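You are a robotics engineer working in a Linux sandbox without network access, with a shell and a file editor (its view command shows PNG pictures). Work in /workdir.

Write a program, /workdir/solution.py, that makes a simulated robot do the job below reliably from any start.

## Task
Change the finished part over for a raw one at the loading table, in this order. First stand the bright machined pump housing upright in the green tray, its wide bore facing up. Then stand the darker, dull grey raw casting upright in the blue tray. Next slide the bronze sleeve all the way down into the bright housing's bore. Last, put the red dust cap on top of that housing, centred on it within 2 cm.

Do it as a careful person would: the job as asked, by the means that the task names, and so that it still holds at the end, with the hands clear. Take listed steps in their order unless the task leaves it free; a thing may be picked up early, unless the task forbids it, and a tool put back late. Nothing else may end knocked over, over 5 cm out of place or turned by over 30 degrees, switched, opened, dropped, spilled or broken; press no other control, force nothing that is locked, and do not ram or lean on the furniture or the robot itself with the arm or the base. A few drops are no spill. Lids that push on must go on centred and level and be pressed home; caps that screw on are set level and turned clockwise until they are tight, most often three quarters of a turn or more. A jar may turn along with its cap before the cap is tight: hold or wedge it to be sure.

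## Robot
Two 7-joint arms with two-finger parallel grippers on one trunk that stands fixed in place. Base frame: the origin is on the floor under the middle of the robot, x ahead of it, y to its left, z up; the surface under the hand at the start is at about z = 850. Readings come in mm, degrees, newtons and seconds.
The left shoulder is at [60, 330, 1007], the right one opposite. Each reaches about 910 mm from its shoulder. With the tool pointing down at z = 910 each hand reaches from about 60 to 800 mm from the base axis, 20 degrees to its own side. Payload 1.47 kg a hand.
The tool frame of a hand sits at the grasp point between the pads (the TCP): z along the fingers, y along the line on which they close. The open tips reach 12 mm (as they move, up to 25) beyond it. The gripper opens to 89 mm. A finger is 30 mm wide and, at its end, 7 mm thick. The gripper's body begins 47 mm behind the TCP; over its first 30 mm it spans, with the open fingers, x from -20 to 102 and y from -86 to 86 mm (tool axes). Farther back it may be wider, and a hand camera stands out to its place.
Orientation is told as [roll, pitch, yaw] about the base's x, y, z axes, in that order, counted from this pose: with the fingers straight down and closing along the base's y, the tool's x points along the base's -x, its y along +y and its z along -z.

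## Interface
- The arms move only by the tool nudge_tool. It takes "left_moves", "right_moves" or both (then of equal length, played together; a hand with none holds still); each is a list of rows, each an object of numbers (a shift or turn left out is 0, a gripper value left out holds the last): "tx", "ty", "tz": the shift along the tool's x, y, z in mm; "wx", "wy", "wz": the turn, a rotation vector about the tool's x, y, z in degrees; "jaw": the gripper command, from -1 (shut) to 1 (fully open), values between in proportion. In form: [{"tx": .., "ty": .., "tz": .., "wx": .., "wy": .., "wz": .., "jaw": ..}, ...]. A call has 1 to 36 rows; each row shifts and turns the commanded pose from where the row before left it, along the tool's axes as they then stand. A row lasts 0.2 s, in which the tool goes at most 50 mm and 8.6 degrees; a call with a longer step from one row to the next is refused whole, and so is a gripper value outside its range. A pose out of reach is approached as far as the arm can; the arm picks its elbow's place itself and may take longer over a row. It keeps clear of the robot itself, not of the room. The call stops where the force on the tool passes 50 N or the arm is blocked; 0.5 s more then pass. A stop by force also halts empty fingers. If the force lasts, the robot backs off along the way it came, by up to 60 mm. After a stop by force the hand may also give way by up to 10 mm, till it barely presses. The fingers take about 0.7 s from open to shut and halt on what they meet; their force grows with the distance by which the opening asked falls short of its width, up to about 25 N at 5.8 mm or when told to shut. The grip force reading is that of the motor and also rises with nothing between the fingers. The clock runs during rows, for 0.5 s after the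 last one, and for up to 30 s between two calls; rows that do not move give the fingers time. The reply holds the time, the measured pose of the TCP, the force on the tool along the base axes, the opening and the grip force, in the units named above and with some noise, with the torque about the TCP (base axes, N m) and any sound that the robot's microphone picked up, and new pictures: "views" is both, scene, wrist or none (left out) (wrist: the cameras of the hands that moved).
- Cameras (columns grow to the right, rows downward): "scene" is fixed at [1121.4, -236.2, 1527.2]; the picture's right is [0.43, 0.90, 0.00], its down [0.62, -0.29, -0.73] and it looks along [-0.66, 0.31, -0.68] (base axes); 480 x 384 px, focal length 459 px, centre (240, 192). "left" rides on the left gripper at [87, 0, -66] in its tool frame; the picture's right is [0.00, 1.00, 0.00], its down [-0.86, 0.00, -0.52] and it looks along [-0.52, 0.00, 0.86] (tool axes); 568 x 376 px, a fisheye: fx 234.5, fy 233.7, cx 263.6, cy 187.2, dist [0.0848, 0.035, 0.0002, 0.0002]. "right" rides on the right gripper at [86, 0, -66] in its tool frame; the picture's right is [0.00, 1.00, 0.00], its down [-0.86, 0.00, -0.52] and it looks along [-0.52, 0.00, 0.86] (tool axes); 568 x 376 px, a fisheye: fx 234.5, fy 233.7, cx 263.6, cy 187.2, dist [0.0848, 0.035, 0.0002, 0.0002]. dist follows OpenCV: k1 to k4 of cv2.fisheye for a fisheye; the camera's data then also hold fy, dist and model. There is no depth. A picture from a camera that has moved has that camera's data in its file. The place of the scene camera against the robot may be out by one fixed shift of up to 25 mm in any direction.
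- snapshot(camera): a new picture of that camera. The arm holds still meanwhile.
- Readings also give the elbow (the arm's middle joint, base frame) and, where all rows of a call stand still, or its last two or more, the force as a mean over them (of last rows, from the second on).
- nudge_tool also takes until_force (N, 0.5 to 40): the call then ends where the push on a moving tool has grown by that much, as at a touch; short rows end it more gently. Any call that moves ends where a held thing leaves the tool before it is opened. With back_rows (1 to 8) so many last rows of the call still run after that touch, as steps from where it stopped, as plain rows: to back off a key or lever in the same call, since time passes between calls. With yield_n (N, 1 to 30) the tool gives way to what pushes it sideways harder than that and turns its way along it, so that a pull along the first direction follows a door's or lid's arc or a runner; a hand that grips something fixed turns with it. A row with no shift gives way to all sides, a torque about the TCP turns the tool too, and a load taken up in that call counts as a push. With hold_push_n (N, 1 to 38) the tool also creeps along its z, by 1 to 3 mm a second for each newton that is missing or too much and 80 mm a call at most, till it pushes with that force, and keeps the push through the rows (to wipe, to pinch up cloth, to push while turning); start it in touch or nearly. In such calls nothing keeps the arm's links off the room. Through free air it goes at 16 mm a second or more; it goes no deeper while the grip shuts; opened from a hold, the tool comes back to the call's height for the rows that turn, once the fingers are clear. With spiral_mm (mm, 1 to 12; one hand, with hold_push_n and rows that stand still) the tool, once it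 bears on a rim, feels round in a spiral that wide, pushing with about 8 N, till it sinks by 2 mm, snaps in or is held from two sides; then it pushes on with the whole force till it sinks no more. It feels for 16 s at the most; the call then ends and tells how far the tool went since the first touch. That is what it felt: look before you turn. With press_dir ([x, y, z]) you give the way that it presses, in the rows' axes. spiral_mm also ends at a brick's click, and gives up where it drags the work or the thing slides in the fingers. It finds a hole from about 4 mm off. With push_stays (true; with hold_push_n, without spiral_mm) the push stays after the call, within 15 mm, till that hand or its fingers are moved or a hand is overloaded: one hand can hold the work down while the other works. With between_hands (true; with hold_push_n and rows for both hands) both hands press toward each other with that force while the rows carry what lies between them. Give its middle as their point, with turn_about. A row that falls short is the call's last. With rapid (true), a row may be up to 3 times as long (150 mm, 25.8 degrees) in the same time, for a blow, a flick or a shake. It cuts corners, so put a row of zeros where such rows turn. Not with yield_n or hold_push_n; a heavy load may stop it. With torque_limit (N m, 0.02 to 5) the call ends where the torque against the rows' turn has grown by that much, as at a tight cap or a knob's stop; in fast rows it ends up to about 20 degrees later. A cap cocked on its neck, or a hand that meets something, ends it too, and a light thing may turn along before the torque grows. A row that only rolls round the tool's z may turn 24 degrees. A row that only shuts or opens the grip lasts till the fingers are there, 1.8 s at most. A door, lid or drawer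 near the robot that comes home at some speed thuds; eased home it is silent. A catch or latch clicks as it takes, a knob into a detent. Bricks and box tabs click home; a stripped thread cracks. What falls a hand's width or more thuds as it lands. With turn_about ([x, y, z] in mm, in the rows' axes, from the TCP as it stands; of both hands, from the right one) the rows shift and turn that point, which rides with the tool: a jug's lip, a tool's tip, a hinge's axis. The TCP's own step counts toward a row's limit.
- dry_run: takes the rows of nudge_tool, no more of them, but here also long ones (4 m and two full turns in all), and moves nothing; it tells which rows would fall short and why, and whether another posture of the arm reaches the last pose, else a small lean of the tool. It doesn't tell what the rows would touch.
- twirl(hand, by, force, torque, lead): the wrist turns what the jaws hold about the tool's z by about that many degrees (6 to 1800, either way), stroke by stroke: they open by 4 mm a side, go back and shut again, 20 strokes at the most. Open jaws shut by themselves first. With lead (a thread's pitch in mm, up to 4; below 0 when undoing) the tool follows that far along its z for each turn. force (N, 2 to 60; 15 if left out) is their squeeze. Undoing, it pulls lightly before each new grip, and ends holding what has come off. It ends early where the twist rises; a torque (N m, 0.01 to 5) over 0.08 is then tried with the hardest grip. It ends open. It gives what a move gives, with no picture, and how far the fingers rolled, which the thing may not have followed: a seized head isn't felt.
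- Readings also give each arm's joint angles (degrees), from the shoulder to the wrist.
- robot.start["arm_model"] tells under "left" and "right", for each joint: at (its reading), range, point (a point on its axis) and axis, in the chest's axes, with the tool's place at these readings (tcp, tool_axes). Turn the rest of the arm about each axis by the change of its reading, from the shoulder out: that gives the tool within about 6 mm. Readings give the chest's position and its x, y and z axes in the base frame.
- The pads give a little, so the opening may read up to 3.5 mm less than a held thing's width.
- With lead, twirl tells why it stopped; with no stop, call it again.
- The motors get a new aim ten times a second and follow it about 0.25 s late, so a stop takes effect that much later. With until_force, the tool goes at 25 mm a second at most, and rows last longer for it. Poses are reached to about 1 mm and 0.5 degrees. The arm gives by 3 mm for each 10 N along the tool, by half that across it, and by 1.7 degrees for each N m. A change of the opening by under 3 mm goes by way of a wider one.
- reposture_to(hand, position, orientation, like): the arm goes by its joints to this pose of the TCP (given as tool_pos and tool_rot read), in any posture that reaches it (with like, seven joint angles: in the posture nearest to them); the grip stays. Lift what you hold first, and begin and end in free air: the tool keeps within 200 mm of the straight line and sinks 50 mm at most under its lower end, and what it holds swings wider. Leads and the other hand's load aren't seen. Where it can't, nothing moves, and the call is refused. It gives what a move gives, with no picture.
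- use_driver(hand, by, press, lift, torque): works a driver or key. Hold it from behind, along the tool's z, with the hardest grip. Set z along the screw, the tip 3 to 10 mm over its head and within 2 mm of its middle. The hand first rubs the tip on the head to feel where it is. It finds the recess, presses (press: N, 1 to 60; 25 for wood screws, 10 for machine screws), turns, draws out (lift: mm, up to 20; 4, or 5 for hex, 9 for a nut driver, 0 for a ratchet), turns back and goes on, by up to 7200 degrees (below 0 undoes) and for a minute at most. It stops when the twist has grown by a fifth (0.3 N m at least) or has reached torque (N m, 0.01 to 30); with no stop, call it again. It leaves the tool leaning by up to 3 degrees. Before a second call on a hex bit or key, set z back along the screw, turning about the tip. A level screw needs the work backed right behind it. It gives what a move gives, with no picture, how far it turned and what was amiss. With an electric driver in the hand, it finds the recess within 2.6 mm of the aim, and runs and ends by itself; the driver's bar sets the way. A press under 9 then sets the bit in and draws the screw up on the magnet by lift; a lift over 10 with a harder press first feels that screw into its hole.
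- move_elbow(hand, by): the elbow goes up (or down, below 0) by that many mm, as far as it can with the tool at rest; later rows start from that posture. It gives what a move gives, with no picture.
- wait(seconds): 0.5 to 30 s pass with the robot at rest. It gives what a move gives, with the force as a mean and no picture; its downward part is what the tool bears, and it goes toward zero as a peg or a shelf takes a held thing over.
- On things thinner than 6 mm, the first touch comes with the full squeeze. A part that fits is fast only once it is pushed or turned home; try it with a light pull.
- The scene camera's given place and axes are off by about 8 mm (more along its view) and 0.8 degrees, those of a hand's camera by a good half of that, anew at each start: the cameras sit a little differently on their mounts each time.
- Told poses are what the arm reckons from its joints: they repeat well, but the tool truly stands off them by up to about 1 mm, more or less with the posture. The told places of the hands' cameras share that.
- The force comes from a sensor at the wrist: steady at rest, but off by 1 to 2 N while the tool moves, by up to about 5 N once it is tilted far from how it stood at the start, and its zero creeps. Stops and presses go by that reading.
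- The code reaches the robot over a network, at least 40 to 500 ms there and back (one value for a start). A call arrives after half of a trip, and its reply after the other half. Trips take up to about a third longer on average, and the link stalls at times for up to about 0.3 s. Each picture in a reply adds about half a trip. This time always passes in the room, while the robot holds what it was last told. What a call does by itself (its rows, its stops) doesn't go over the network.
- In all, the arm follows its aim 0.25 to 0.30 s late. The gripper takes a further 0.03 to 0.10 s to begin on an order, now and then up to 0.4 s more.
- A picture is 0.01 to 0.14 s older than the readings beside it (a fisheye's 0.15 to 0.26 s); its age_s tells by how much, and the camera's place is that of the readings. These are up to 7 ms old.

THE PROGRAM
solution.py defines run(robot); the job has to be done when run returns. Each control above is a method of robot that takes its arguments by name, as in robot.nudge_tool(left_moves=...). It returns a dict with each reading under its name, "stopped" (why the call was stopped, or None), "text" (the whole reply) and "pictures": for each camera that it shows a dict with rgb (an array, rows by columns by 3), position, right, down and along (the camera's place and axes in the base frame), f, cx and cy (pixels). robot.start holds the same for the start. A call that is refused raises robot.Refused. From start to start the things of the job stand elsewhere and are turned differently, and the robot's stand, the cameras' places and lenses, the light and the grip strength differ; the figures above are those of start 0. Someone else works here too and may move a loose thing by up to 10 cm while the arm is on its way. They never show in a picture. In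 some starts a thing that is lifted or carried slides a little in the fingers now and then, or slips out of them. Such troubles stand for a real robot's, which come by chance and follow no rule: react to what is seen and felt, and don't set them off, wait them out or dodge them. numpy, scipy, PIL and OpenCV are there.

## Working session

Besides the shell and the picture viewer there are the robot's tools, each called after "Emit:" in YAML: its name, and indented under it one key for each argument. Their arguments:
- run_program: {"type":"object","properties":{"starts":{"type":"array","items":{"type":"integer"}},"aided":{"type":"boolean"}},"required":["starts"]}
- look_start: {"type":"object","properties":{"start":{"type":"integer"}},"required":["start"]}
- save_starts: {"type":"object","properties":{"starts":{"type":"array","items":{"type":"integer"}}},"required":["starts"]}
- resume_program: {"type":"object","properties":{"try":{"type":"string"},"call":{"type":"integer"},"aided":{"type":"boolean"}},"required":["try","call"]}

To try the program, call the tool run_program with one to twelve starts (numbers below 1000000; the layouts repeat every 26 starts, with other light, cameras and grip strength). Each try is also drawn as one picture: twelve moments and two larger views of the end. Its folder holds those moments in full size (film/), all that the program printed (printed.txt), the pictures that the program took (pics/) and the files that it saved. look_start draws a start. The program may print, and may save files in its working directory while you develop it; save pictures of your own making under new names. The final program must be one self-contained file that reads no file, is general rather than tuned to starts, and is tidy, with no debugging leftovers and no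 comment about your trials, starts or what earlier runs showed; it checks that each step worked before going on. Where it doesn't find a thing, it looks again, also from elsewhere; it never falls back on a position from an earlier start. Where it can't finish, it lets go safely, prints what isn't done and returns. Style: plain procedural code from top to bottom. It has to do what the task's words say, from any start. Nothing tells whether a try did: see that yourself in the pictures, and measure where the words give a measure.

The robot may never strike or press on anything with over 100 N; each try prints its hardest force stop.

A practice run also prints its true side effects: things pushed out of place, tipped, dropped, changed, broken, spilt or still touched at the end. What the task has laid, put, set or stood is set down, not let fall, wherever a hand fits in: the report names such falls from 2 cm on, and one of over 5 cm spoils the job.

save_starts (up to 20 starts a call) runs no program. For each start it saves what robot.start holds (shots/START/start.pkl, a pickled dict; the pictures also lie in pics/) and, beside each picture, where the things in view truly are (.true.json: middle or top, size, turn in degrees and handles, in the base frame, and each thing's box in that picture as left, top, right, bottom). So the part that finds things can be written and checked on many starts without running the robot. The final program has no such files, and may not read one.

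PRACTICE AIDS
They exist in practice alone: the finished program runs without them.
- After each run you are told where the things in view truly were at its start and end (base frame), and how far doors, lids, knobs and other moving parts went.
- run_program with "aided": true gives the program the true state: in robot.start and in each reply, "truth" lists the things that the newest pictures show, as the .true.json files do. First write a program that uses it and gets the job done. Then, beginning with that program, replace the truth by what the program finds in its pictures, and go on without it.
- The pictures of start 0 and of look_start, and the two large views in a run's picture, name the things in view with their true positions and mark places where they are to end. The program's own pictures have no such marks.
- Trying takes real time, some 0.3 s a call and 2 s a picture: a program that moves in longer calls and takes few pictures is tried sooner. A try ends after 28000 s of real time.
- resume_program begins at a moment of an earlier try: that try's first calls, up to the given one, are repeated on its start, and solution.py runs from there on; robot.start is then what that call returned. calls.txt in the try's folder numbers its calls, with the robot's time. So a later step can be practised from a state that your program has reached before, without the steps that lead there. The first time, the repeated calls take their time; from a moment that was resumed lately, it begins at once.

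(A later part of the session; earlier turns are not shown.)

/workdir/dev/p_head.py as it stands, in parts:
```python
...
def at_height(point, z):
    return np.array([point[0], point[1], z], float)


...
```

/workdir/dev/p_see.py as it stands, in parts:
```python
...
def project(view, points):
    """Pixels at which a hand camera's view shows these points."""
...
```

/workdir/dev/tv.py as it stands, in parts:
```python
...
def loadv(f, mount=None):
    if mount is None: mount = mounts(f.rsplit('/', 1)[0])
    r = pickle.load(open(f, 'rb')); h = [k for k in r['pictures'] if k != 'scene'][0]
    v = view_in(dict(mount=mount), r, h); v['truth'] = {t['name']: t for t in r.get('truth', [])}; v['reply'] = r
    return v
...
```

Emit:
run_program:
  starts: [100,101,102,103,104,105,106,107,108,109,110,111]

```text
start 100: the program ran to its end; ended at 347 s after 136 calls; force stops 0; side effects: none; picture: runs/026_start100/film.png
truly, at the start (base frame, mm): machined pump housing middle [594.0, -38.0, 898.0], turned -90.0 degrees; green parts tray top [680.0, 258.0, 854.0], turned -90.0 degrees; raw casting middle [607.0, 327.0, 898.0], turned -90.0 degrees; bronze sleeve middle [433.0, 37.0, 877.0], turned -13.0 degrees; No 1 housing's bore top [597.0, -37.0, 888.0], turned -96.0 degrees; dust cap middle [430.0, 258.0, 866.0], turned 112.0 degrees; parts tray middle [637.0, -77.0, 867.0], turned -90.0 degrees; sponge middle [480.0, 400.0, 866.0]; parts tray middle [680.0, 258.0, 867.0], turned -90.0 degrees; chip brush middle [500.0, 550.0, 859.0], turned -90.0 degrees; left table drawer middle [532.0, 190.0, 726.0], slid to 0.0 (shut 0.0, open 320.0); hex key middle [700.0, -352.0, 852.0], turned -78.0 degrees
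truly, at the end (base frame, mm): machined pump housing middle [695.0, 205.0, 898.0], turned -60.0 degrees; green parts tray top [680.0, 258.0, 854.0], turned -90.0 degrees; raw casting middle [589.0, -25.0, 898.0], turned -90.0 degrees; blue parts tray top [637.0, -77.0, 854.0], turned -90.0 degrees; bronze sleeve middle [697.0, 207.0, 917.0], turned -14.0 degrees; No 1 housing's bore top [697.0, 207.0, 888.0], turned -66.0 degrees; dust cap middle [697.0, 208.0, 960.0], turned 127.0 degrees; chip brush middle [500.0, 550.0, 859.0], turned -90.0 degrees; sponge middle [480.0, 400.0, 866.0]; tool holder middle [430.0, -905.0, 937.0], turned -90.0 degrees
truly, parts that move: left table drawer slides from 0 (shut) to 320 (open) mm: 0 at the start, 0 to 0 on the way, 0 at the end
Done.

start 101: the program ran to its end; ended at 320 s after 134 calls; force stops 0; side effects: none; picture: runs/026_start101/film.png
truly, at the start (base frame, mm): machined pump housing middle [594.0, -189.0, 898.0], turned -90.0 degrees; green parts tray top [680.0, 107.0, 854.0], turned -90.0 degrees; raw casting middle [607.0, 176.0, 898.0], turned -90.0 degrees; blue parts tray top [637.0, -228.0, 854.0], turned -90.0 degrees; bronze sleeve middle [410.0, -244.0, 877.0], turned 2.0 degrees; dust cap middle [467.0, 186.0, 866.0], turned 93.0 degrees; parts tray middle [680.0, 107.0, 867.0], turned -90.0 degrees
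truly, at the end (base frame, mm): machined pump housing middle [614.0, 37.0, 898.0], turned -135.0 degrees; green parts tray top [680.0, 107.0, 854.0], turned -90.0 degrees; raw casting middle [575.0, -160.0, 898.0], turned -15.0 degrees; blue parts tray top [637.0, -228.0, 854.0], turned -90.0 degrees; bronze sleeve middle [617.0, 36.0, 917.0], turned 2.0 degrees; No 1 housing's bore top [617.0, 36.0, 888.0], turned -141.0 degrees; dust cap middle [617.0, 36.0, 960.0], turned 94.0 degrees; sponge middle [480.0, 450.0, 866.0]; chip brush middle [500.0, 600.0, 859.0], turned -90.0 degrees; tool holder rack middle [535.0, -855.0, 881.0], turned 0.0 degrees
truly, parts that move: right table drawer slides from 0 (shut) to 320 (open) mm: 0 at the start, 0 to 0 on the way, 0 at the end; left table drawer slides from 0 (shut) to 320 (open) mm: 0 at the start, 0 to 0 on the way, 0 at the end
Done.

start 102: the program ran to its end; ended at 383 s after 140 calls; force stops 0; side effects: none; picture: runs/026_start102/film.png
truly, at the start (base frame, mm): machined pump housing middle [494.0, -59.0, 898.0], turned -90.0 degrees; green parts tray top [580.0, 237.0, 854.0], turned -90.0 degrees; raw casting middle [507.0, 306.0, 898.0], turned -90.0 degrees; blue parts tray top [537.0, -98.0, 854.0], turned -90.0 degrees; bronze sleeve middle [316.0, -133.0, 877.0], turned 91.0 degrees; No 1 housing's bore top [497.0, -58.0, 888.0], turned -96.0 degrees; dust cap middle [327.0, 220.0, 866.0], turned 60.0 degrees; parts tray middle [537.0, -98.0, 867.0], turned -90.0 degrees; sponge middle [380.0, 400.0, 866.0]; parts tray middle [580.0, 237.0, 867.0], turned -90.0 degrees
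truly, at the end (base frame, mm): machined pump housing middle [626.0, 184.0, 898.0], turned -92.0 degrees; green parts tray top [580.0, 237.0, 854.0], turned -90.0 degrees; raw casting middle [551.0, -62.0, 898.0], turned -92.0 degrees; blue parts tray top [537.0, -98.0, 854.0], turned -90.0 degrees; bronze sleeve middle [629.0, 184.0, 917.0], turned 91.0 degrees; No 1 housing's bore top [629.0, 184.0, 888.0], turned -98.0 degrees; dust cap middle [629.0, 183.0, 960.0], turned 0.0 degrees; chip brush middle [400.0, 550.0, 859.0], turned -90.0 degrees; sponge middle [380.0, 400.0, 866.0]; pin gauge middle [615.0, -563.0, 893.0], turned -90.0 degrees; tool holder middle [330.0, -905.0, 937.0], turned -90.0 degrees; pin gauge middle [615.0, -595.0, 893.0], turned -90.0 degrees; pin gauge middle [615.0, -531.0, 893.0], turned -90.0 degrees; pin gauge middle [615.0, -627.0, 893.0], turned -90.0 degrees; pin gauge middle [615.0, -499.0, 893.0], turned -90.0 degrees; pin gauge block middle [615.0, -563.0, 865.0], turned -90.0 degrees
truly, parts that move: right table drawer slides from 0 (shut) to 320 (open) mm: 0 at the start, 0 to 0 on the way, 0 at the end; left table drawer slides from 0 (shut) to 320 (open) mm: 0 at the start, 0 to 0 on the way, 0 at the end
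Done.

start 103: the program ran to its end; ended at 401 s after 158 calls; force stops 0; side effects: none; picture: runs/026_start103/film.png
truly, at the start (base frame, mm): machined pump housing middle [637.0, -236.0, 898.0], turned -90.0 degrees; green parts tray top [723.0, 60.0, 854.0], turned -90.0 degrees; raw casting middle [650.0, 129.0, 898.0], turned -90.0 degrees; blue parts tray top [680.0, -275.0, 854.0], turned -90.0 degrees; bronze sleeve middle [419.0, -162.0, 877.0], turned 18.0 degrees; dust cap middle [462.0, -43.0, 866.0], turned 176.0 degrees; parts tray middle [723.0, 60.0, 867.0], turned -90.0 degrees; sponge middle [430.0, 350.0, 866.0]; parts tray middle [680.0, -275.0, 867.0], turned -90.0 degrees; left table drawer middle [482.0, 140.0, 726.0], slid to 0.0 (shut 0.0, open 320.0)
truly, at the end (base frame, mm): machined pump housing middle [658.0, -10.0, 898.0], turned -164.0 degrees; green parts tray top [723.0, 60.0, 854.0], turned -90.0 degrees; raw casting middle [646.0, -241.0, 898.0], turned -120.0 degrees; blue parts tray top [680.0, -275.0, 854.0], turned -90.0 degrees; bronze sleeve middle [660.0, -13.0, 917.0], turned 18.0 degrees; No 1 housing's bore top [660.0, -13.0, 888.0], turned -170.0 degrees; dust cap middle [660.0, -13.0, 960.0], turned 174.0 degrees; chip brush middle [450.0, 500.0, 859.0], turned -90.0 degrees; sponge middle [430.0, 350.0, 866.0]; right table drawer middle [482.0, -510.0, 726.0], slid to 0.0 (shut 0.0, open 320.0)
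truly, parts that move: left table drawer slides from 0 (shut) to 320 (open) mm: 0 at the start, 0 to 0 on the way, 0 at the end; right table drawer slides from 0 (shut) to 320 (open) mm: 0 at the start, 0 to 0 on the way, 0 at the end
Done.

start 104: the program ran to its end; ended at 360 s after 141 calls; force stops 0; side effects: none; picture: runs/026_start104/film.png
truly, at the start (base frame, mm): machined pump housing middle [544.0, -71.0, 898.0], turned -90.0 degrees; green parts tray top [630.0, 225.0, 854.0], turned -90.0 degrees; raw casting middle [557.0, 294.0, 898.0], turned -90.0 degrees; blue parts tray top [587.0, -110.0, 854.0], turned -90.0 degrees; bronze sleeve middle [381.0, -125.0, 877.0], turned 87.0 degrees; dust cap middle [376.0, 195.0, 866.0], turned -178.0 degrees; parts tray middle [587.0, -110.0, 867.0], turned -90.0 degrees; sponge middle [430.0, 400.0, 866.0]; parts tray middle [630.0, 225.0, 867.0], turned -90.0 degrees
truly, at the end (base frame, mm): machined pump housing middle [675.0, 172.0, 898.0], turned -76.0 degrees; green parts tray top [630.0, 225.0, 854.0], turned -90.0 degrees; raw casting middle [555.0, -74.0, 898.0], turned -91.0 degrees; blue parts tray top [587.0, -110.0, 854.0], turned -90.0 degrees; bronze sleeve middle [678.0, 173.0, 917.0], turned 88.0 degrees; No 1 housing's bore top [678.0, 173.0, 888.0], turned -82.0 degrees; dust cap middle [678.0, 174.0, 960.0], turned -180.0 degrees; chip brush middle [450.0, 550.0, 859.0], turned -90.0 degrees; sponge middle [430.0, 400.0, 866.0]; pin gauge middle [665.0, -575.0, 893.0], turned -90.0 degrees; pin gauge middle [665.0, -543.0, 893.0], turned -90.0 degrees; pin gauge middle [665.0, -511.0, 893.0], turned -90.0 degrees
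truly, parts that move: right table drawer slides from 0 (shut) to 320 (open) mm: 0 at the start, 0 to 0 on the way, 0 at the end; left table drawer slides from 0 (shut) to 320 (open) mm: 0 at the start, 0 to 0 on the way, 0 at the end
Done.

start 105: the program ran to its end; ended at 305 s after 134 calls; force stops 0; side effects: none; picture: runs/026_start105/film.png
truly, at the start (base frame, mm): machined pump housing middle [542.0, -186.0, 898.0], turned -90.0 degrees; green parts tray top [629.0, 110.0, 854.0], turned -90.0 degrees; raw casting middle [556.0, 179.0, 898.0], turned -90.0 degrees; blue parts tray top [585.0, -225.0, 854.0], turned -90.0 degrees; bronze sleeve middle [345.0, -179.0, 877.0], turned 98.0 degrees; No 1 housing's bore top [545.0, -185.0, 888.0], turned -96.0 degrees; dust cap middle [386.0, 206.0, 866.0], turned 82.0 degrees; parts tray middle [629.0, 110.0, 867.0], turned -90.0 degrees; sponge middle [380.0, 400.0, 866.0]; left table drawer middle [432.0, 190.0, 726.0], slid to 0.0 (shut 0.0, open 320.0); parts tray middle [585.0, -225.0, 867.0], turned -90.0 degrees
truly, at the end (base frame, mm): machined pump housing middle [627.0, 58.0, 898.0], turned -180.0 degrees; raw casting middle [539.0, -175.0, 898.0], turned -17.0 degrees; blue parts tray top [585.0, -225.0, 854.0], turned -90.0 degrees; bronze sleeve middle [628.0, 55.0, 917.0], turned 98.0 degrees; No 1 housing's bore top [628.0, 55.0, 888.0], turned 174.0 degrees; dust cap middle [629.0, 56.0, 960.0], turned 82.0 degrees; chip brush middle [400.0, 550.0, 859.0], turned -90.0 degrees; sponge middle [380.0, 400.0, 866.0]; tool holder middle [330.0, -905.0, 937.0], turned -90.0 degrees; right table drawer middle [432.0, -460.0, 726.0], slid to 0.0 (shut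 0.0, open 320.0); tool holder rack middle [435.0, -905.0, 881.0], turned 0.0 degrees; hex key middle [649.0, -500.0, 852.0], turned -78.0 degrees
truly, parts that move: left table drawer slides from 0 (shut) to 320 (open) mm: 0 at the start, 0 to 0 on the way, 0 at the end; right table drawer slides from 0 (shut) to 320 (open) mm: 0 at the start, 0 to 0 on the way, 0 at the end
Done.

start 106: the program ran to its end; ended at 549 s after 200 calls; force stops 0; side effects: none; picture: runs/026_start106/film.png
truly, at the start (base frame, mm): machined pump housing middle [494.0, -236.0, 898.0], turned -90.0 degrees; green parts tray top [580.0, 60.0, 854.0], turned -90.0 degrees; raw casting middle [507.0, 129.0, 898.0], turned -90.0 degrees; blue parts tray top [537.0, -275.0, 854.0], turned -90.0 degrees; bronze sleeve middle [324.0, -320.0, 877.0], turned 18.0 degrees; No 1 housing's bore top [497.0, -235.0, 888.0], turned -96.0 degrees; dust cap middle [340.0, -38.0, 866.0], turned 18.0 degrees; parts tray middle [580.0, 60.0, 867.0], turned -90.0 degrees; left table drawer middle [432.0, 190.0, 726.0], slid to 0.0 (shut 0.0, open 320.0); parts tray middle [537.0, -275.0, 867.0], turned -90.0 degrees; sponge middle [380.0, 400.0, 866.0]
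truly, at the end (base frame, mm): machined pump housing middle [609.0, 8.0, 898.0], turned -119.0 degrees; green parts tray top [580.0, 60.0, 854.0], turned -90.0 degrees; raw casting middle [504.0, -240.0, 898.0], turned -119.0 degrees; blue parts tray top [537.0, -275.0, 854.0], turned -90.0 degrees; bronze sleeve middle [612.0, 7.0, 917.0], turned 18.0 degrees; No 1 housing's bore top [612.0, 7.0, 888.0], turned -125.0 degrees; dust cap middle [612.0, 7.0, 960.0], turned 16.0 degrees; chip brush middle [400.0, 550.0, 859.0], turned -90.0 degrees; sponge middle [380.0, 400.0, 866.0]; tool holder middle [330.0, -905.0, 937.0], turned -90.0 degrees; hex key middle [600.0, -550.0, 852.0], turned -78.0 degrees; right table drawer middle [432.0, -460.0, 726.0], slid to 0.0 (shut 0.0, open 320.0); tool holder rack middle [435.0, -905.0, 881.0], turned 0.0 degrees; pin gauge block middle [615.0, -740.0, 865.0], turned -90.0 degrees
truly, parts that move: left table drawer slides from 0 (shut) to 320 (open) mm: 0 at the start, 0 to 0 on the way, 0 at the end; right table drawer slides from 0 (shut) to 320 (open) mm: 0 at the start, 0 to 0 on the way, 0 at the end
Done.

start 107: the program ran to its end; ended at 334 s after 123 calls; force stops 0; side effects: none; picture: runs/026_start107/film.png
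truly, at the start (base frame, mm): machined pump housing middle [562.0, -186.0, 898.0], turned -90.0 degrees; green parts tray top [649.0, 110.0, 854.0], turned -90.0 degrees; raw casting middle [576.0, 179.0, 898.0], turned -90.0 degrees; bronze sleeve middle [424.0, -141.0, 877.0], turned -90.0 degrees; dust cap middle [437.0, 143.0, 866.0], turned 165.0 degrees; parts tray middle [605.0, -225.0, 867.0], turned -90.0 degrees; sponge middle [480.0, 400.0, 866.0]; parts tray middle [649.0, 110.0, 867.0], turned -90.0 degrees
truly, at the end (base frame, mm): machined pump housing middle [585.0, 38.0, 898.0], turned -105.0 degrees; green parts tray top [649.0, 110.0, 854.0], turned -90.0 degrees; raw casting middle [558.0, -175.0, 898.0], turned -17.0 degrees; blue parts tray top [605.0, -225.0, 854.0], turned -90.0 degrees; bronze sleeve middle [588.0, 38.0, 917.0], turned -59.0 degrees; No 1 housing's bore top [588.0, 38.0, 888.0], turned -111.0 degrees; dust cap middle [588.0, 39.0, 960.0], turned 153.0 degrees; chip brush middle [500.0, 550.0, 859.0], turned -90.0 degrees; sponge middle [480.0, 400.0, 866.0]
truly, parts that move: right table drawer slides from 0 (shut) to 320 (open) mm: 0 at the start, 0 to 0 on the way, 0 at the end; left table drawer slides from 0 (shut) to 320 (open) mm: 0 at the start, 0 to 0 on the way, 0 at the end
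Done.

start 108: the program ran to its end; ended at 366 s after 143 calls; force stops 0; side effects: none; picture: runs/026_start108/film.png
truly, at the start (base frame, mm): machined pump housing middle [650.0, -186.0, 898.0], turned -90.0 degrees; green parts tray top [736.0, 110.0, 854.0], turned -90.0 degrees; raw casting middle [663.0, 179.0, 898.0], turned -90.0 degrees; blue parts tray top [693.0, -225.0, 854.0], turned -90.0 degrees; bronze sleeve middle [375.0, -72.0, 877.0], turned 110.0 degrees; No 1 housing's bore top [653.0, -185.0, 888.0], turned -96.0 degrees; dust cap middle [457.0, 206.0, 866.0], turned -100.0 degrees; tool holder middle [380.0, -905.0, 937.0], turned -90.0 degrees; sponge middle [430.0, 400.0, 866.0]; tool holder middle [520.0, -905.0, 945.0], turned -90.0 degrees; tool holder rack middle [485.0, -905.0, 881.0], turned 0.0 degrees; tool holder middle [590.0, -905.0, 949.0], turned -90.0 degrees; left table drawer middle [482.0, 190.0, 726.0], slid to 0.0 (shut 0.0, open 320.0)
truly, at the end (base frame, mm): machined pump housing middle [672.0, 41.0, 898.0], turned 164.0 degrees; green parts tray top [736.0, 110.0, 854.0], turned -90.0 degrees; raw casting middle [659.0, -192.0, 898.0], turned -119.0 degrees; blue parts tray top [693.0, -225.0, 854.0], turned -90.0 degrees; bronze sleeve middle [673.0, 38.0, 917.0], turned 111.0 degrees; No 1 housing's bore top [672.0, 38.0, 888.0], turned 158.0 degrees; dust cap middle [672.0, 38.0, 960.0], turned -25.0 degrees; chip brush middle [450.0, 550.0, 859.0], turned -90.0 degrees; sponge middle [430.0, 400.0, 866.0]; right table drawer middle [482.0, -460.0, 726.0], slid to 0.0 (shut 0.0, open 320.0)
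truly, parts that move: left table drawer slides from 0 (shut) to 320 (open) mm: 0 at the start, 0 to 0 on the way, 0 at the end; right table drawer slides from 0 (shut) to 320 (open) mm: 0 at the start, 0 to 0 on the way, 0 at the end
Done.

start 109: the program ran to its end; ended at 322 s after 137 calls; force stops 0; side effects: none; picture: runs/026_start109/film.png
truly, at the start (base frame, mm): machined pump housing middle [544.0, 0.0, 898.0], turned -90.0 degrees; green parts tray top [630.0, 296.0, 854.0], turned -90.0 degrees; raw casting middle [557.0, 365.0, 898.0], turned -90.0 degrees; blue parts tray top [587.0, -39.0, 854.0], turned -90.0 degrees; bronze sleeve middle [391.0, 62.0, 877.0], turned -6.0 degrees; No 1 housing's bore top [547.0, 1.0, 888.0], turned -96.0 degrees; dust cap middle [383.0, 286.0, 866.0], turned -159.0 degrees; pin gauge middle [665.0, -536.0, 893.0], turned -90.0 degrees; pin gauge middle [665.0, -504.0, 893.0], turned -90.0 degrees; pin gauge middle [665.0, -568.0, 893.0], turned -90.0 degrees; pin gauge middle [665.0, -472.0, 893.0], turned -90.0 degrees; pin gauge middle [665.0, -440.0, 893.0], turned -90.0 degrees; pin gauge block middle [665.0, -504.0, 865.0], turned -90.0 degrees; tool holder middle [380.0, -855.0, 937.0], turned -90.0 degrees; tool holder middle [520.0, -855.0, 945.0], turned -90.0 degrees; sponge middle [430.0, 450.0, 866.0]
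truly, at the end (base frame, mm): machined pump housing middle [675.0, 242.0, 898.0], turned -61.0 degrees; green parts tray top [630.0, 296.0, 854.0], turned -90.0 degrees; raw casting middle [553.0, -75.0, 898.0], turned -90.0 degrees; blue parts tray top [587.0, -39.0, 854.0], turned -90.0 degrees; bronze sleeve middle [677.0, 245.0, 917.0], turned -6.0 degrees; No 1 housing's bore top [677.0, 245.0, 888.0], turned -67.0 degrees; dust cap middle [677.0, 244.0, 960.0], turned -178.0 degrees; chip brush middle [450.0, 600.0, 859.0], turned -90.0 degrees; sponge middle [430.0, 450.0, 866.0]; tool holder middle [380.0, -855.0, 937.0], turned -90.0 degrees; tool holder rack middle [485.0, -855.0, 881.0], turned 0.0 degrees; pin gauge middle [665.0, -568.0, 893.0], turned -90.0 degrees; pin gauge middle [665.0, -536.0, 893.0], turned -90.0 degrees; pin gauge middle [665.0, -504.0, 893.0], turned -90.0 degrees; pin gauge middle [665.0, -472.0, 893.0], turned -90.0 degrees
truly, parts that move: left table drawer slides from 0 (shut) to 320 (open) mm: 0 at the start, 0 to 0 on the way, 0 at the end
Done.

start 110: the program ran to its end; ended at 314 s after 133 calls; force stops 0; side effects: none; picture: runs/026_start110/film.png
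truly, at the start (base frame, mm): machined pump housing middle [578.0, -186.0, 898.0], turned -90.0 degrees; green parts tray top [665.0, 110.0, 854.0], turned -90.0 degrees; raw casting middle [592.0, 179.0, 898.0], turned -90.0 degrees; blue parts tray top [621.0, -225.0, 854.0], turned -90.0 degrees; bronze sleeve middle [374.0, -149.0, 877.0], turned -99.0 degrees; No 1 housing's bore top [581.0, -185.0, 888.0], turned -96.0 degrees; dust cap middle [456.0, 52.0, 866.0], turned 104.0 degrees; parts tray middle [621.0, -225.0, 867.0], turned -90.0 degrees; parts tray middle [665.0, 110.0, 867.0], turned -90.0 degrees
truly, at the end (base frame, mm): machined pump housing middle [601.0, 38.0, 898.0], turned -120.0 degrees; green parts tray top [665.0, 110.0, 854.0], turned -90.0 degrees; raw casting middle [559.0, -157.0, 898.0], turned -17.0 degrees; blue parts tray top [621.0, -225.0, 854.0], turned -90.0 degrees; bronze sleeve middle [604.0, 37.0, 917.0], turned -114.0 degrees; No 1 housing's bore top [604.0, 37.0, 888.0], turned -126.0 degrees; dust cap middle [604.0, 37.0, 960.0], turned 104.0 degrees; chip brush middle [450.0, 550.0, 859.0], turned -90.0 degrees; sponge middle [430.0, 400.0, 866.0]; tool holder middle [380.0, -905.0, 937.0], turned -90.0 degrees; right table drawer middle [482.0, -460.0, 726.0], slid to 0.0 (shut 0.0, open 320.0)
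truly, parts that move: right table drawer slides from 0 (shut) to 320 (open) mm: 0 at the start, 0 to 0 on the way, 0 at the end; left table drawer slides from 0 (shut) to 320 (open) mm: 0 at the start, 0 to 0 on the way, 0 at the end
Done.

start 111: the program ran to its end; ended at 323 s after 127 calls; force stops 0; side effects: none; picture: runs/026_start111/film.png
truly, at the start (base frame, mm): machined pump housing middle [494.0, -128.0, 898.0], turned -90.0 degrees; green parts tray top [580.0, 168.0, 854.0], turned -90.0 degrees; raw casting middle [507.0, 237.0, 898.0], turned -90.0 degrees; bronze sleeve middle [332.0, -134.0, 877.0], turned -21.0 degrees; No 1 housing's bore top [497.0, -127.0, 888.0], turned -96.0 degrees; dust cap middle [335.0, 117.0, 866.0], turned 74.0 degrees; sponge middle [380.0, 350.0, 866.0]; parts tray middle [580.0, 168.0, 867.0], turned -90.0 degrees; left table drawer middle [432.0, 140.0, 726.0], slid to 0.0 (shut 0.0, open 320.0); parts tray middle [537.0, -167.0, 867.0], turned -90.0 degrees; chip brush middle [400.0, 500.0, 859.0], turned -90.0 degrees
truly, at the end (base frame, mm): machined pump housing middle [627.0, 113.0, 898.0], turned -75.0 degrees; green parts tray top [580.0, 168.0, 854.0], turned -90.0 degrees; raw casting middle [506.0, -131.0, 898.0], turned -91.0 degrees; blue parts tray top [537.0, -167.0, 854.0], turned -90.0 degrees; bronze sleeve middle [629.0, 115.0, 917.0], turned -21.0 degrees; No 1 housing's bore top [629.0, 115.0, 888.0], turned -81.0 degrees; dust cap middle [629.0, 115.0, 960.0], turned 74.0 degrees; chip brush middle [400.0, 500.0, 859.0], turned -90.0 degrees; sponge middle [380.0, 350.0, 866.0]; pin gauge middle [615.0, -568.0, 893.0], turned -90.0 degrees; pin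 gauge middle [615.0, -600.0, 893.0], turned -90.0 degrees; pin gauge middle [615.0, -632.0, 893.0], turned -90.0 degrees; pin gauge middle [615.0, -664.0, 893.0], turned -90.0 degrees; pin gauge middle [615.0, -696.0, 893.0], turned -90.0 degrees; hex key middle [600.0, -442.0, 852.0], turned -78.0 degrees; pin gauge block middle [615.0, -632.0, 865.0], turned -90.0 degrees
truly, parts that move: left table drawer slides from 0 (shut) to 320 (open) mm: 0 at the start, 0 to 0 on the way, 0 at the end
Done.
```

View /workdir/runs/026_start106/film.png

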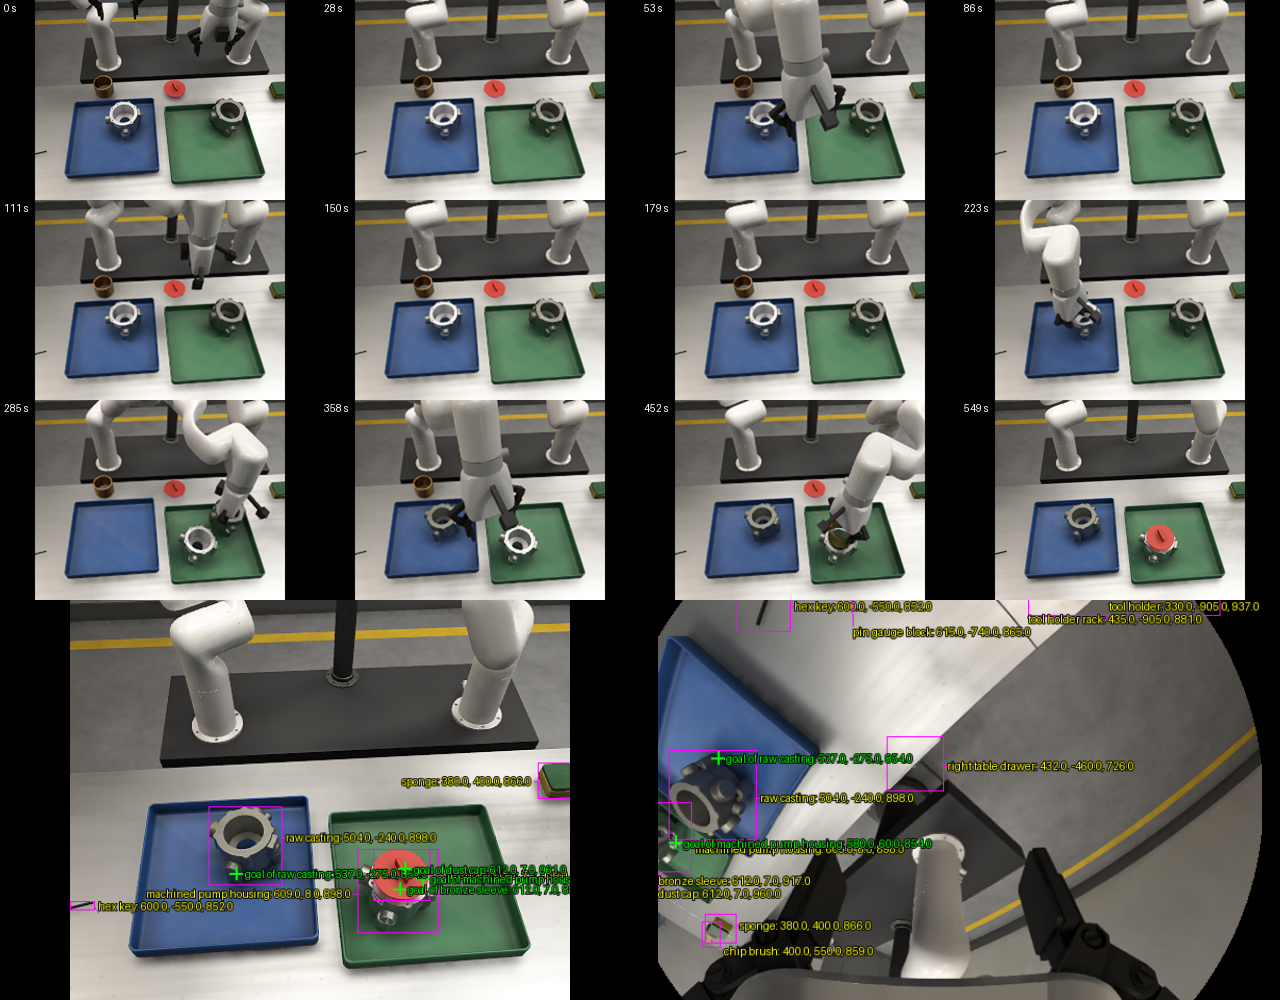

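```bash
cd /workdir/dev; grep -E '# (plan|hover|lowered|mount|fallen|regrip|on face|pressed|on housing|cap short|straight)' ../runs/026_start106/trace.txt | cut -c1-150; for d in ../runs/026*; do echo $(basename $d) faces $(grep -c '# on face' $d/trace.txt) slid $(grep -c '# slid' $d/trace.txt) plans $(grep -c '# plan' $d/trace.txt) fallen $(grep -c 'look<look_at<locate_fallen' $d/trace.txt) $(grep -h -E '# (pressed|cap short|lowered)' $d/trace.txt | awk '{printf "%s ", $NF}'); done
```

```text
   # mount right cap [ 3.6  0.1 -6.2 -0.2 -0.   0.2] 0.19
   # mount left cap [ 3.2  3.7 -6.2  0.3  0.2  0.2] 0.17
   # plan housing right cost 20 [ 529.3 -261.1  934. ] [52. -0.  0.] [611.2   8.1 942. ] [22. -0.  0.]
   # hover housing [ 0.1 -0.4 -0.1] 0.88
   # lowered housing short 0.3
   # plan casting right cost 13 [541.5 104.5 934. ] [51. -0.  0.] [ 505.4 -239.8  942. ] [21. -0.  0.]
   # hover casting [-0.9 -0.9 -0.1] 0.83
   # lowered casting short 0.7
   # fallen sleeve [ 323.5 -319.8  903.9] 0.15081293311976904 0.66 [31.7 36.8] 6
   # plan sleeve left cost 16 [ 322.3 -317.7  895.2] [-60.    8.    0.2] [612.4   7.  996. ] [-60.   8.   0.]
   # hover sleeve [ 0.1  0.2 -0.7] 0.78
   # on face H [612.2   7.2 942. ] [47.5] 1.00 S [-4.   0.4 44.7] [36.9] 0.98 expected [-4.5  0.  44.5]
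   # straight [-0.3  0.2 -4.5] F [ 0.9 -0.2  5.7]
   # on housing sleeve (array([-0.1,  0.3,  0.6]), array([0.3, 0.4]), 0.8833333333333333)
   # pressed home 2.1
   # plan cap right cost 13 [336.1 -39.2 893.2] [16.  8.  0.] [612.3   7.4 955.7] [16.  8.  0.]
   # hover cap [ 0.2 -0.3  0.2] 0.95
   # cap short -0.2
   # on housing cap (array([ 0.3,  0.2, 15.3]), array([ 0., -0.]), 0.9333333333333333)
026_start100 faces 1 slid 3 plans 4 fallen 0 1.3 0.2 1.9 0.1
026_start101 faces 2 slid 2 plans 4 fallen 0 0.5 0.6 1.5 -0.1
026_start102 faces 1 slid 2 plans 4 fallen 0 0.3 1.7 4.3 1.1
026_start103 faces 1 slid 6 plans 6 fallen 6 0.9 0.8 0.6 2.0 -0.3
026_start104 faces 1 slid 9 plans 4 fallen 6 0.6 0.4 2.9 0.2
026_start105 faces 2 slid 2 plans 4 fallen 0 0.9 0.4 2.9 0.6
026_start106 faces 1 slid 2 plans 4 fallen 6 0.3 0.7 2.1 -0.2
026_start107 faces 1 slid 1 plans 4 fallen 0 0.7 8.0 1.9 0.2
026_start108 faces 1 slid 1 plans 6 fallen 0 0.9 0.5 0.8 1.8 0.0
026_start109 faces 1 slid 1 plans 4 fallen 6 0.9 0.6 1.7 -1.1
026_start110 faces 1 slid 1 plans 4 fallen 6 0.8 -0.3 1.9 0.0
026_start111 faces 1 slid 1 plans 5 fallen 0 0.4 0.8 2.2 0.7
```

```bash
cd /workdir/dev; grep -E '#|look<' ../runs/026_start106/trace.txt | head -70 | sed -E 's/ F\[.*//; s/ +/ /g' | cut -c1-120 | awk '/#/{print; next}{printf "%s:%s ", $1, $3}' | sed 's/look<look_at<//g' | cut -c1-260; for s in 103 104 106 109 110; do echo == $s; grep -E '# (notice|level|fallen)' ../runs/026_start$s/trace.txt | grep -B3 '# fallen' | cut -c1-130; done
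```

```text
3:search<calibrate<cali  # notice housing score 0.79 share 0.76 [ 496.1 -231. 939. ] [36.7 47.4]
 # notice casting score 0.74 share 0.45 [ 496.6 -230.9 943.1] [34.3 47.3]
 # notice casting score 0.70 share 0.84 [507.6 131. 938.3] [33.2 47.3]
 # notice sleeve score 0.67 share 0.38 [ 330.2 -313.7 903.9] [32.7 37. ]
6:search<calibrate<cali  # notice sleeve score 0.72 share 0.36 [ 332.7 -308.6 903. ] [32.4 37. ]
9:search<calibrate<cali  # notice sleeve score 0.81 share 0.29 [ 329.6 -316.8 904.5] [32.8 37. ]
 # notice cap score 0.91 share 0.82 [336.4 -38.8 861.6] [43.6]
12:search<calibrate<cali 15:search<calibrate<cali 18:search<calibrate<cali  # notice sleeve score 0.66 share 0.34 [ 333.4 -309.9 903.1] [32.6 36.9]
21:search<calibrate<cali  # notice sleeve score 0.83 share 0.40 [ 328.7 -315.3 902.5] [32.4 36.9]
24:search<calibrate<cali 27:calibrate<calibrate 29:calibrate<calibrate 31:calibrate<calibrate 33:calibrate<calibrate 35:calibrate<calibrate  # mount right cap [ 3.6 0.1 -6.2 -0.2 -0. 0.2] 0.19
37:search<calibrate<cali  # notice sleeve score 0.67 share 0.39 [ 326.6 -320. 904.3] [32.8 37. ]
40:search<calibrate<cali  # notice sleeve score 0.73 share 0.35 [ 331.6 -308.9 902.7] [32.4 37. ]
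43:search<calibrate<cali  # notice sleeve score 0.82 share 0.33 [ 324.6 -320.5 903.5] [32.7 36.9]
46:search<calibrate<cali 49:search<calibrate<cali 52:search<calibrate<cali  # notice sleeve score 0.68 share 0.28 [ 333.3 -310. 903.3] [32.6 36.9]
55:search<calibrate<cali  # notice sleeve score 0.84 share 0.43 [ 323.5 -321.5 902.8] [32.4 37. ]
58:search<calibrate<cali 60:calibrate<calibrate 62:calibrate<calibrate 64:calibrate<calibrate 66:calibrate<calibrate 68:calibrate<calibrate  # mount left cap [ 3.2 3.7 -6.2 0.3 0.2 0.2] 0.17
70:locate_tray  # tray green (array([579.8, 60.4, 854. ]), -179.8)
 # notice housing score 0.69 share 0.35 [509.6 130.7 941.4] [37.1 47.4]
 # notice casting score 0.77 share 0.86 [509.7 130.6 941.6] [33.9 47.4]
73:locate  # notice housing score 0.74 share 0.81 [ 495.9 -235.1 941.5] [37. 47.6]
 # level housing [-0.1 0.1 -0.6] [-0.4 0.7]
 # plan housing right cost 20 [ 529.3 -261.1 934. ] [52. -0. 0.] [611.2 8.1 942. ] [22. -0. 0.]
75:look<pick_up  # hover housing [ 0.1 -0.4 -0.1] 0.88
79:look<still_held<pick_up  # held housing [7.9 7.5 1.3 1.2 1. 0.6 0.7] moved [ 0. -1.6 -0.3] tilt [-0.4 0.8] at [ 497. -236.2 956.2]
 # path housing {'casting': 159, 'cap': 229} minx 530
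81:look<still_held<carry  # held housing [8.4 8. 1.9 1.3 1.1 0.6 0.6] moved [-0.9 -1.5 -0.6] tilt [-0.3 0.8] at [610.3 5.4 994.3]
 # lowered housing short 0.3
88:locate_tray  # tray green (array([580.1, 60.4, 854. ]), -179.7)
 # notice housing score 0.81 share 0.89 [612.7 7.2 940.3] [37. 47.4]
 # notice casting score 0.77 share 0.83 [509.7 130.5 941.5] [33.9 47.4]
90:locate  # notice housing score 0.75 share 0.87 [612.4 7. 940.9] [37. 47.5]
 # level housing [ 0.3 0.3 -1.2] [1.7 1.6]
93:locate_tray  # tray blue (array([ 536.6, -274.9, 854. ]), 179.8)
96:locate  # notice casting score 0.76 share 0.83 [509.9 130.1 941.4] [33.9 47.3]
 # level casting [ 0.1 -0. -0.7] [ 0.8 -0.2]
== 103
   # level casting [0.1 0.1 0.2] [0.4 0.4]
   # notice sleeve score 0.69 share 0.79 [ 418.9 -161.8  904.1] [32.5 37.2]
   # level sleeve [-0.4  0.4  0.3] [-3.9  4.5]
   # fallen sleeve [ 418.7 -161.6  903.9] 0.1151176367721594 0.76 [32.1 36.9] 6
== 104
   # notice casting score 0.72 share 0.87 [557.3 -72.9 942.6] [34.  47.3]
   # level casting [-0.   0.1  0.8] [-0.3  0.3]
   # notice sleeve score 0.71 share 0.23 [ 383.5 -128.9  904.4] [32.8 36.9]
   # fallen sleeve [ 380.7 -124.6  903.7] 0.05461509349643274 0.77 [32.2 36.9] 6
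== 106
   # notice sleeve score 0.82 share 0.43 [ 327.9 -317.9  903. ] [32.6 36.9]
   # notice sleeve score 0.70 share 0.36 [ 321.6 -323.2  903.2] [32.5 37. ]
   # notice sleeve score 0.84 share 0.47 [ 323.  -321.5  902.5] [32.4 37. ]
   # fallen sleeve [ 323.5 -319.8  903.9] 0.15081293311976904 0.66 [31.7 36.8] 6
== 109
   # level casting [0.1 0.1 0. ] [0.3 0.4]
   # notice sleeve score 0.84 share 0.79 [391.5  62.1 903.2] [32.5 37.1]
   # level sleeve [-0.3 -0.7 -1.4] [-3.6 -7.5]
   # fallen sleeve [391.3  62.1 902.4] 1.8031216023652583 0.54 [32.2 37.1] 6
== 110
   # level casting [-0.  -0.1  0.3] [-0.1 -0.8]
   # notice sleeve score 0.74 share 0.85 [ 373.8 -149.2  904. ] [32.5 37.2]
   # level sleeve [-0.4 -0.3  1.1] [-4.5 -2.9]
   # fallen sleeve [ 373.6 -149.5  903.8] 0.2173230031975013 0.79 [32. 37.] 6
```

```bash
cd /workdir/dev; cat tv.py | head -40; grep -n -B2 'notice sleeve' ../runs/026_start104/trace.txt | grep -E 'look|notice sleeve' | cut -c1-90 | tail -8;  grep -n -B2 'notice sleeve' ../runs/026_start106/trace.txt | grep -E 'look|notice sleeve' | cut -c1-90 | tail -8
```

```text
import pickle, json, sys, time, glob, re
for f in ('p_head','p_see','p_move','p_find','p_plan','p_task'): exec(open('/workdir/dev/%s.py'%f).read())
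np.set_printoptions(suppress=True, precision=2, linewidth=200)
def DBG(*a): print('   #', *a)
FULL = {'housing': 'machined pump housing', 'casting': 'raw casting', 'sleeve': 'bronze sleeve', 'cap': 'dust cap'}
def mounts(d):
    import os
    return pickle.load(open(d + '/mount.pkl', 'rb')) if os.path.exists(d + '/mount.pkl') else {m[0]: np.array(m[1].split(), float) for m in re.findall(r'# mount (\w+) \w+ \[(.*)\]', open(d + '/trace.txt').read())}
def loadv(f, mount=None):
    if mount is None: mount = mounts(f.rsplit('/', 1)[0])
    r = pickle.load(open(f, 'rb')); h = [k for k in r['pictures'] if k != 'scene'][0]
    v = view_in(dict(mount=mount), r, h); v['truth'] = {t['name']: t for t in r.get('truth', [])}; v['reply'] = r
    return v
def true_face(v, n):
    t = v['truth'].get(FULL[n])
    if t is None: return None
    c = at_height(t['centre'], t['foot_top_z'][0] + THINGS[n]['rim'])
    return c + (3.2 * unit(t['yaw'] + 90 + 15.) if n in ('housing', 'casting') else 0)
def draw(v, pts=(), k=2):
    a = np.clip(v['image'], 0, 255).astype(np.uint8)[:, :, ::-1].copy()
    a[v['free'] < .5] = a[v['free'] < .5] // 2 + np.array([0, 0, 60], np.uint8)
    a = cv2.resize(a, None, fx=k, fy=k, interpolation=cv2.INTER_CUBIC)
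    for P in pts:
        for p in project(v, P): cv2.circle(a, tuple(np.round((p + .5) * k - .5).astype(int).tolist()), 1, (0, 255, 0), -1)
    return a
7:   # notice sleeve score 0.86 share 0.52 [ 375.  -126.2  904.9] [32.8 37.1]
107-70 t186 travel<look_at<locate<fit_sleeve r [ 338.2 -151.3  983.7] [32.9 24.8  0.2] F[-
108-71 t188 look<look_at<locate<fit_sleeve r [ 338.3 -151.3  983.7] [32.9 24.7  0.2] F[0.0
109:   # notice sleeve score 0.71 share 0.23 [ 383.5 -128.9  904.4] [32.8 36.9]
168-121 t338 look<look_at<search<locate<fit_sle r [ 427.8 -309.3 1174.9] [64.4 20.1  0. ] 
169:   # notice sleeve score 0.82 share 0.43 [ 327.9 -317.9  903. ] [32.6 36.9]
177-129 t367 travel<look_at<search<locate<fit_s l [ 691.6  203.7 1177.7] [-11.   20.1  -0.
178-130 t368 look<look_at<search<locate<fit_sle l [ 691.4  204.1 1177.8] [-11.   20.1  -0.
179:   # notice sleeve score 0.70 share 0.36 [ 321.6 -323.2  903.2] [32.5 37. ]
181-132 t377 travel<look_at<search<locate<fit_s r [ 373.5  -13.3 1176.4] [-45.9  19.7  -0.
182-133 t378 look<look_at<search<locate<fit_sle r [ 373.6  -13.6 1175.9] [-45.9  19.7  -0.
183:   # notice sleeve score 0.84 share 0.47 [ 323.  -321.5  902.5] [32.4 37. ]
```

```bash
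cd /workdir/dev; grep -n 'look<look_at<locate<fit_sl' ../runs/026_start106/trace.txt | cut -c1-60; cat > t1.py <<'E'
exec(open('tv.py').read())
tiles=[]
for st,n,c in ((104,71,(381,-125)),(106,121,(324,-320)),(106,133,(324,-320)),(106,135,(324,-320)),(109,None,(391,62)),(103,None,(419,-162))):
    d='../runs/026_start%d'%st
    if n is None: n=int([l for l in open(d+'/trace.txt') if 'look<look_at<locate<fit_sleeve' in l][0].split()[0])
    v=loadv(d+'/v%03d.pkl'%n); P=at_height(c,904); px=project(v,P)
    r=int(np.linalg.norm(project(v,P+[0,60,0])-px))+8
    a=np.clip(v['image'],0,255).astype(np.uint8)[:,:,::-1]
    t=cv2.getRectSubPix(a,(2*r,2*r),tuple(px.tolist()))
    tiles.append(cv2.resize(t,(400,400),interpolation=cv2.INTER_CUBIC))
cv2.imwrite('/tmp/a.png',np.vstack([np.hstack(tiles[:3]),np.hstack(tiles[3:])]))
E
python t1.py
```

```text
185:135 t382 look<look_at<locate<fit_sleeve r [ 291.8 -323.6
```

View /tmp/a.png

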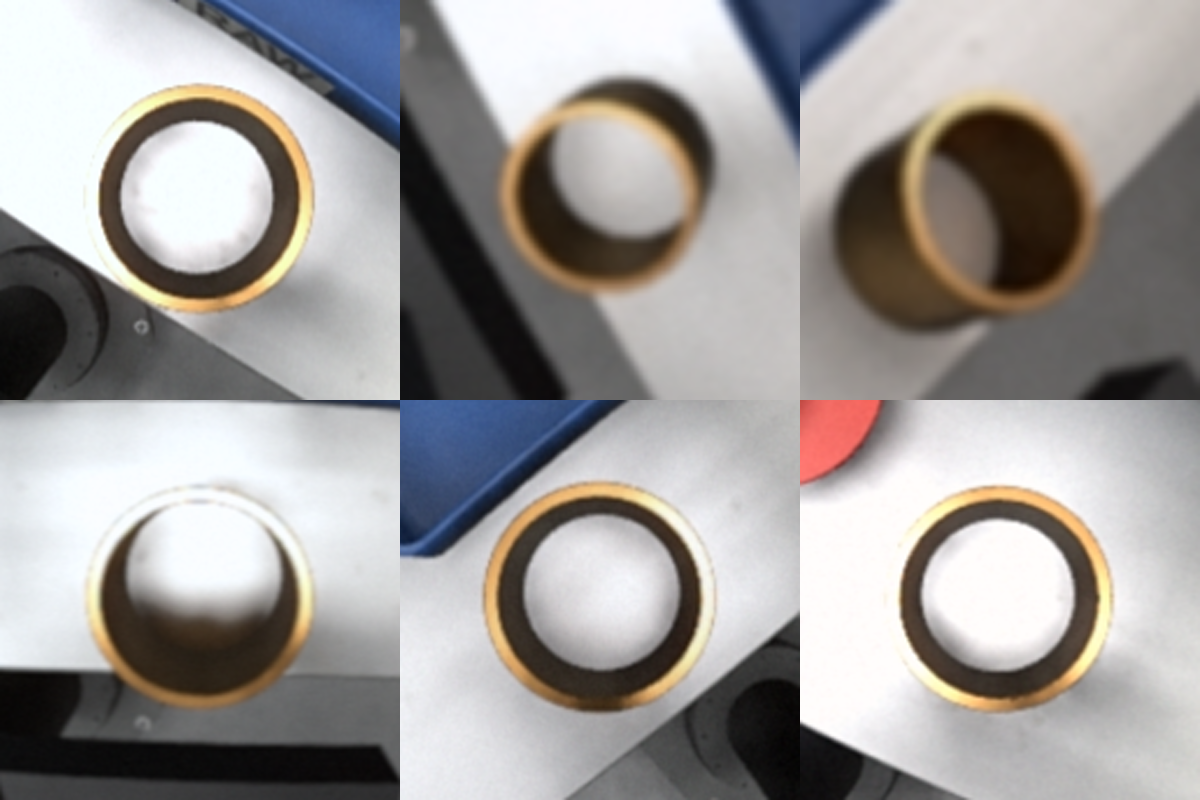

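```bash
cd /workdir/dev; nproc; cat > ds.py <<'E'
# dataset of views with truth: (file, tag, name, true face, distance)
exec(open('tv.py').read())
import os
rows=[]
for d in sorted(glob.glob('../runs/0[12]*')):
    run=int(d.split('/')[-1][:3])
    if run<18 or run in (22,23,24) or not os.path.exists(d+'/mount.pkl'): continue
    L=open(d+'/trace.txt').read().split('\n')
    calib=[i for i,l in enumerate(L) if '# mount' in l]
    for i,l in enumerate(L):
        m=re.match(r'(\d+) t\d+ (look<look_at<(search|locate<)\S*)',l)
        if m and os.path.exists(d+'/v%03d.pkl'%int(m.group(1))):
            rows.append((d+'/v%03d.pkl'%int(m.group(1)), m.group(2), len(calib)>1 and i>calib[-1]))
pickle.dump(rows,open('ds.pkl','wb')); print(len(rows), sum('search' in r[1] for r in rows))
E
python ds.py; ls ../shots | wc -l; ls ../shots/0 ../shots/0/pics | head -20
```

```text
2
427 182
26
../shots/0:
pics
start.pkl

../shots/0/pics:
000_left.json
000_left.png
000_left.true.json
000_right.json
000_right.png
000_right.true.json
000_scene.json
000_scene.png
000_scene.true.json
```

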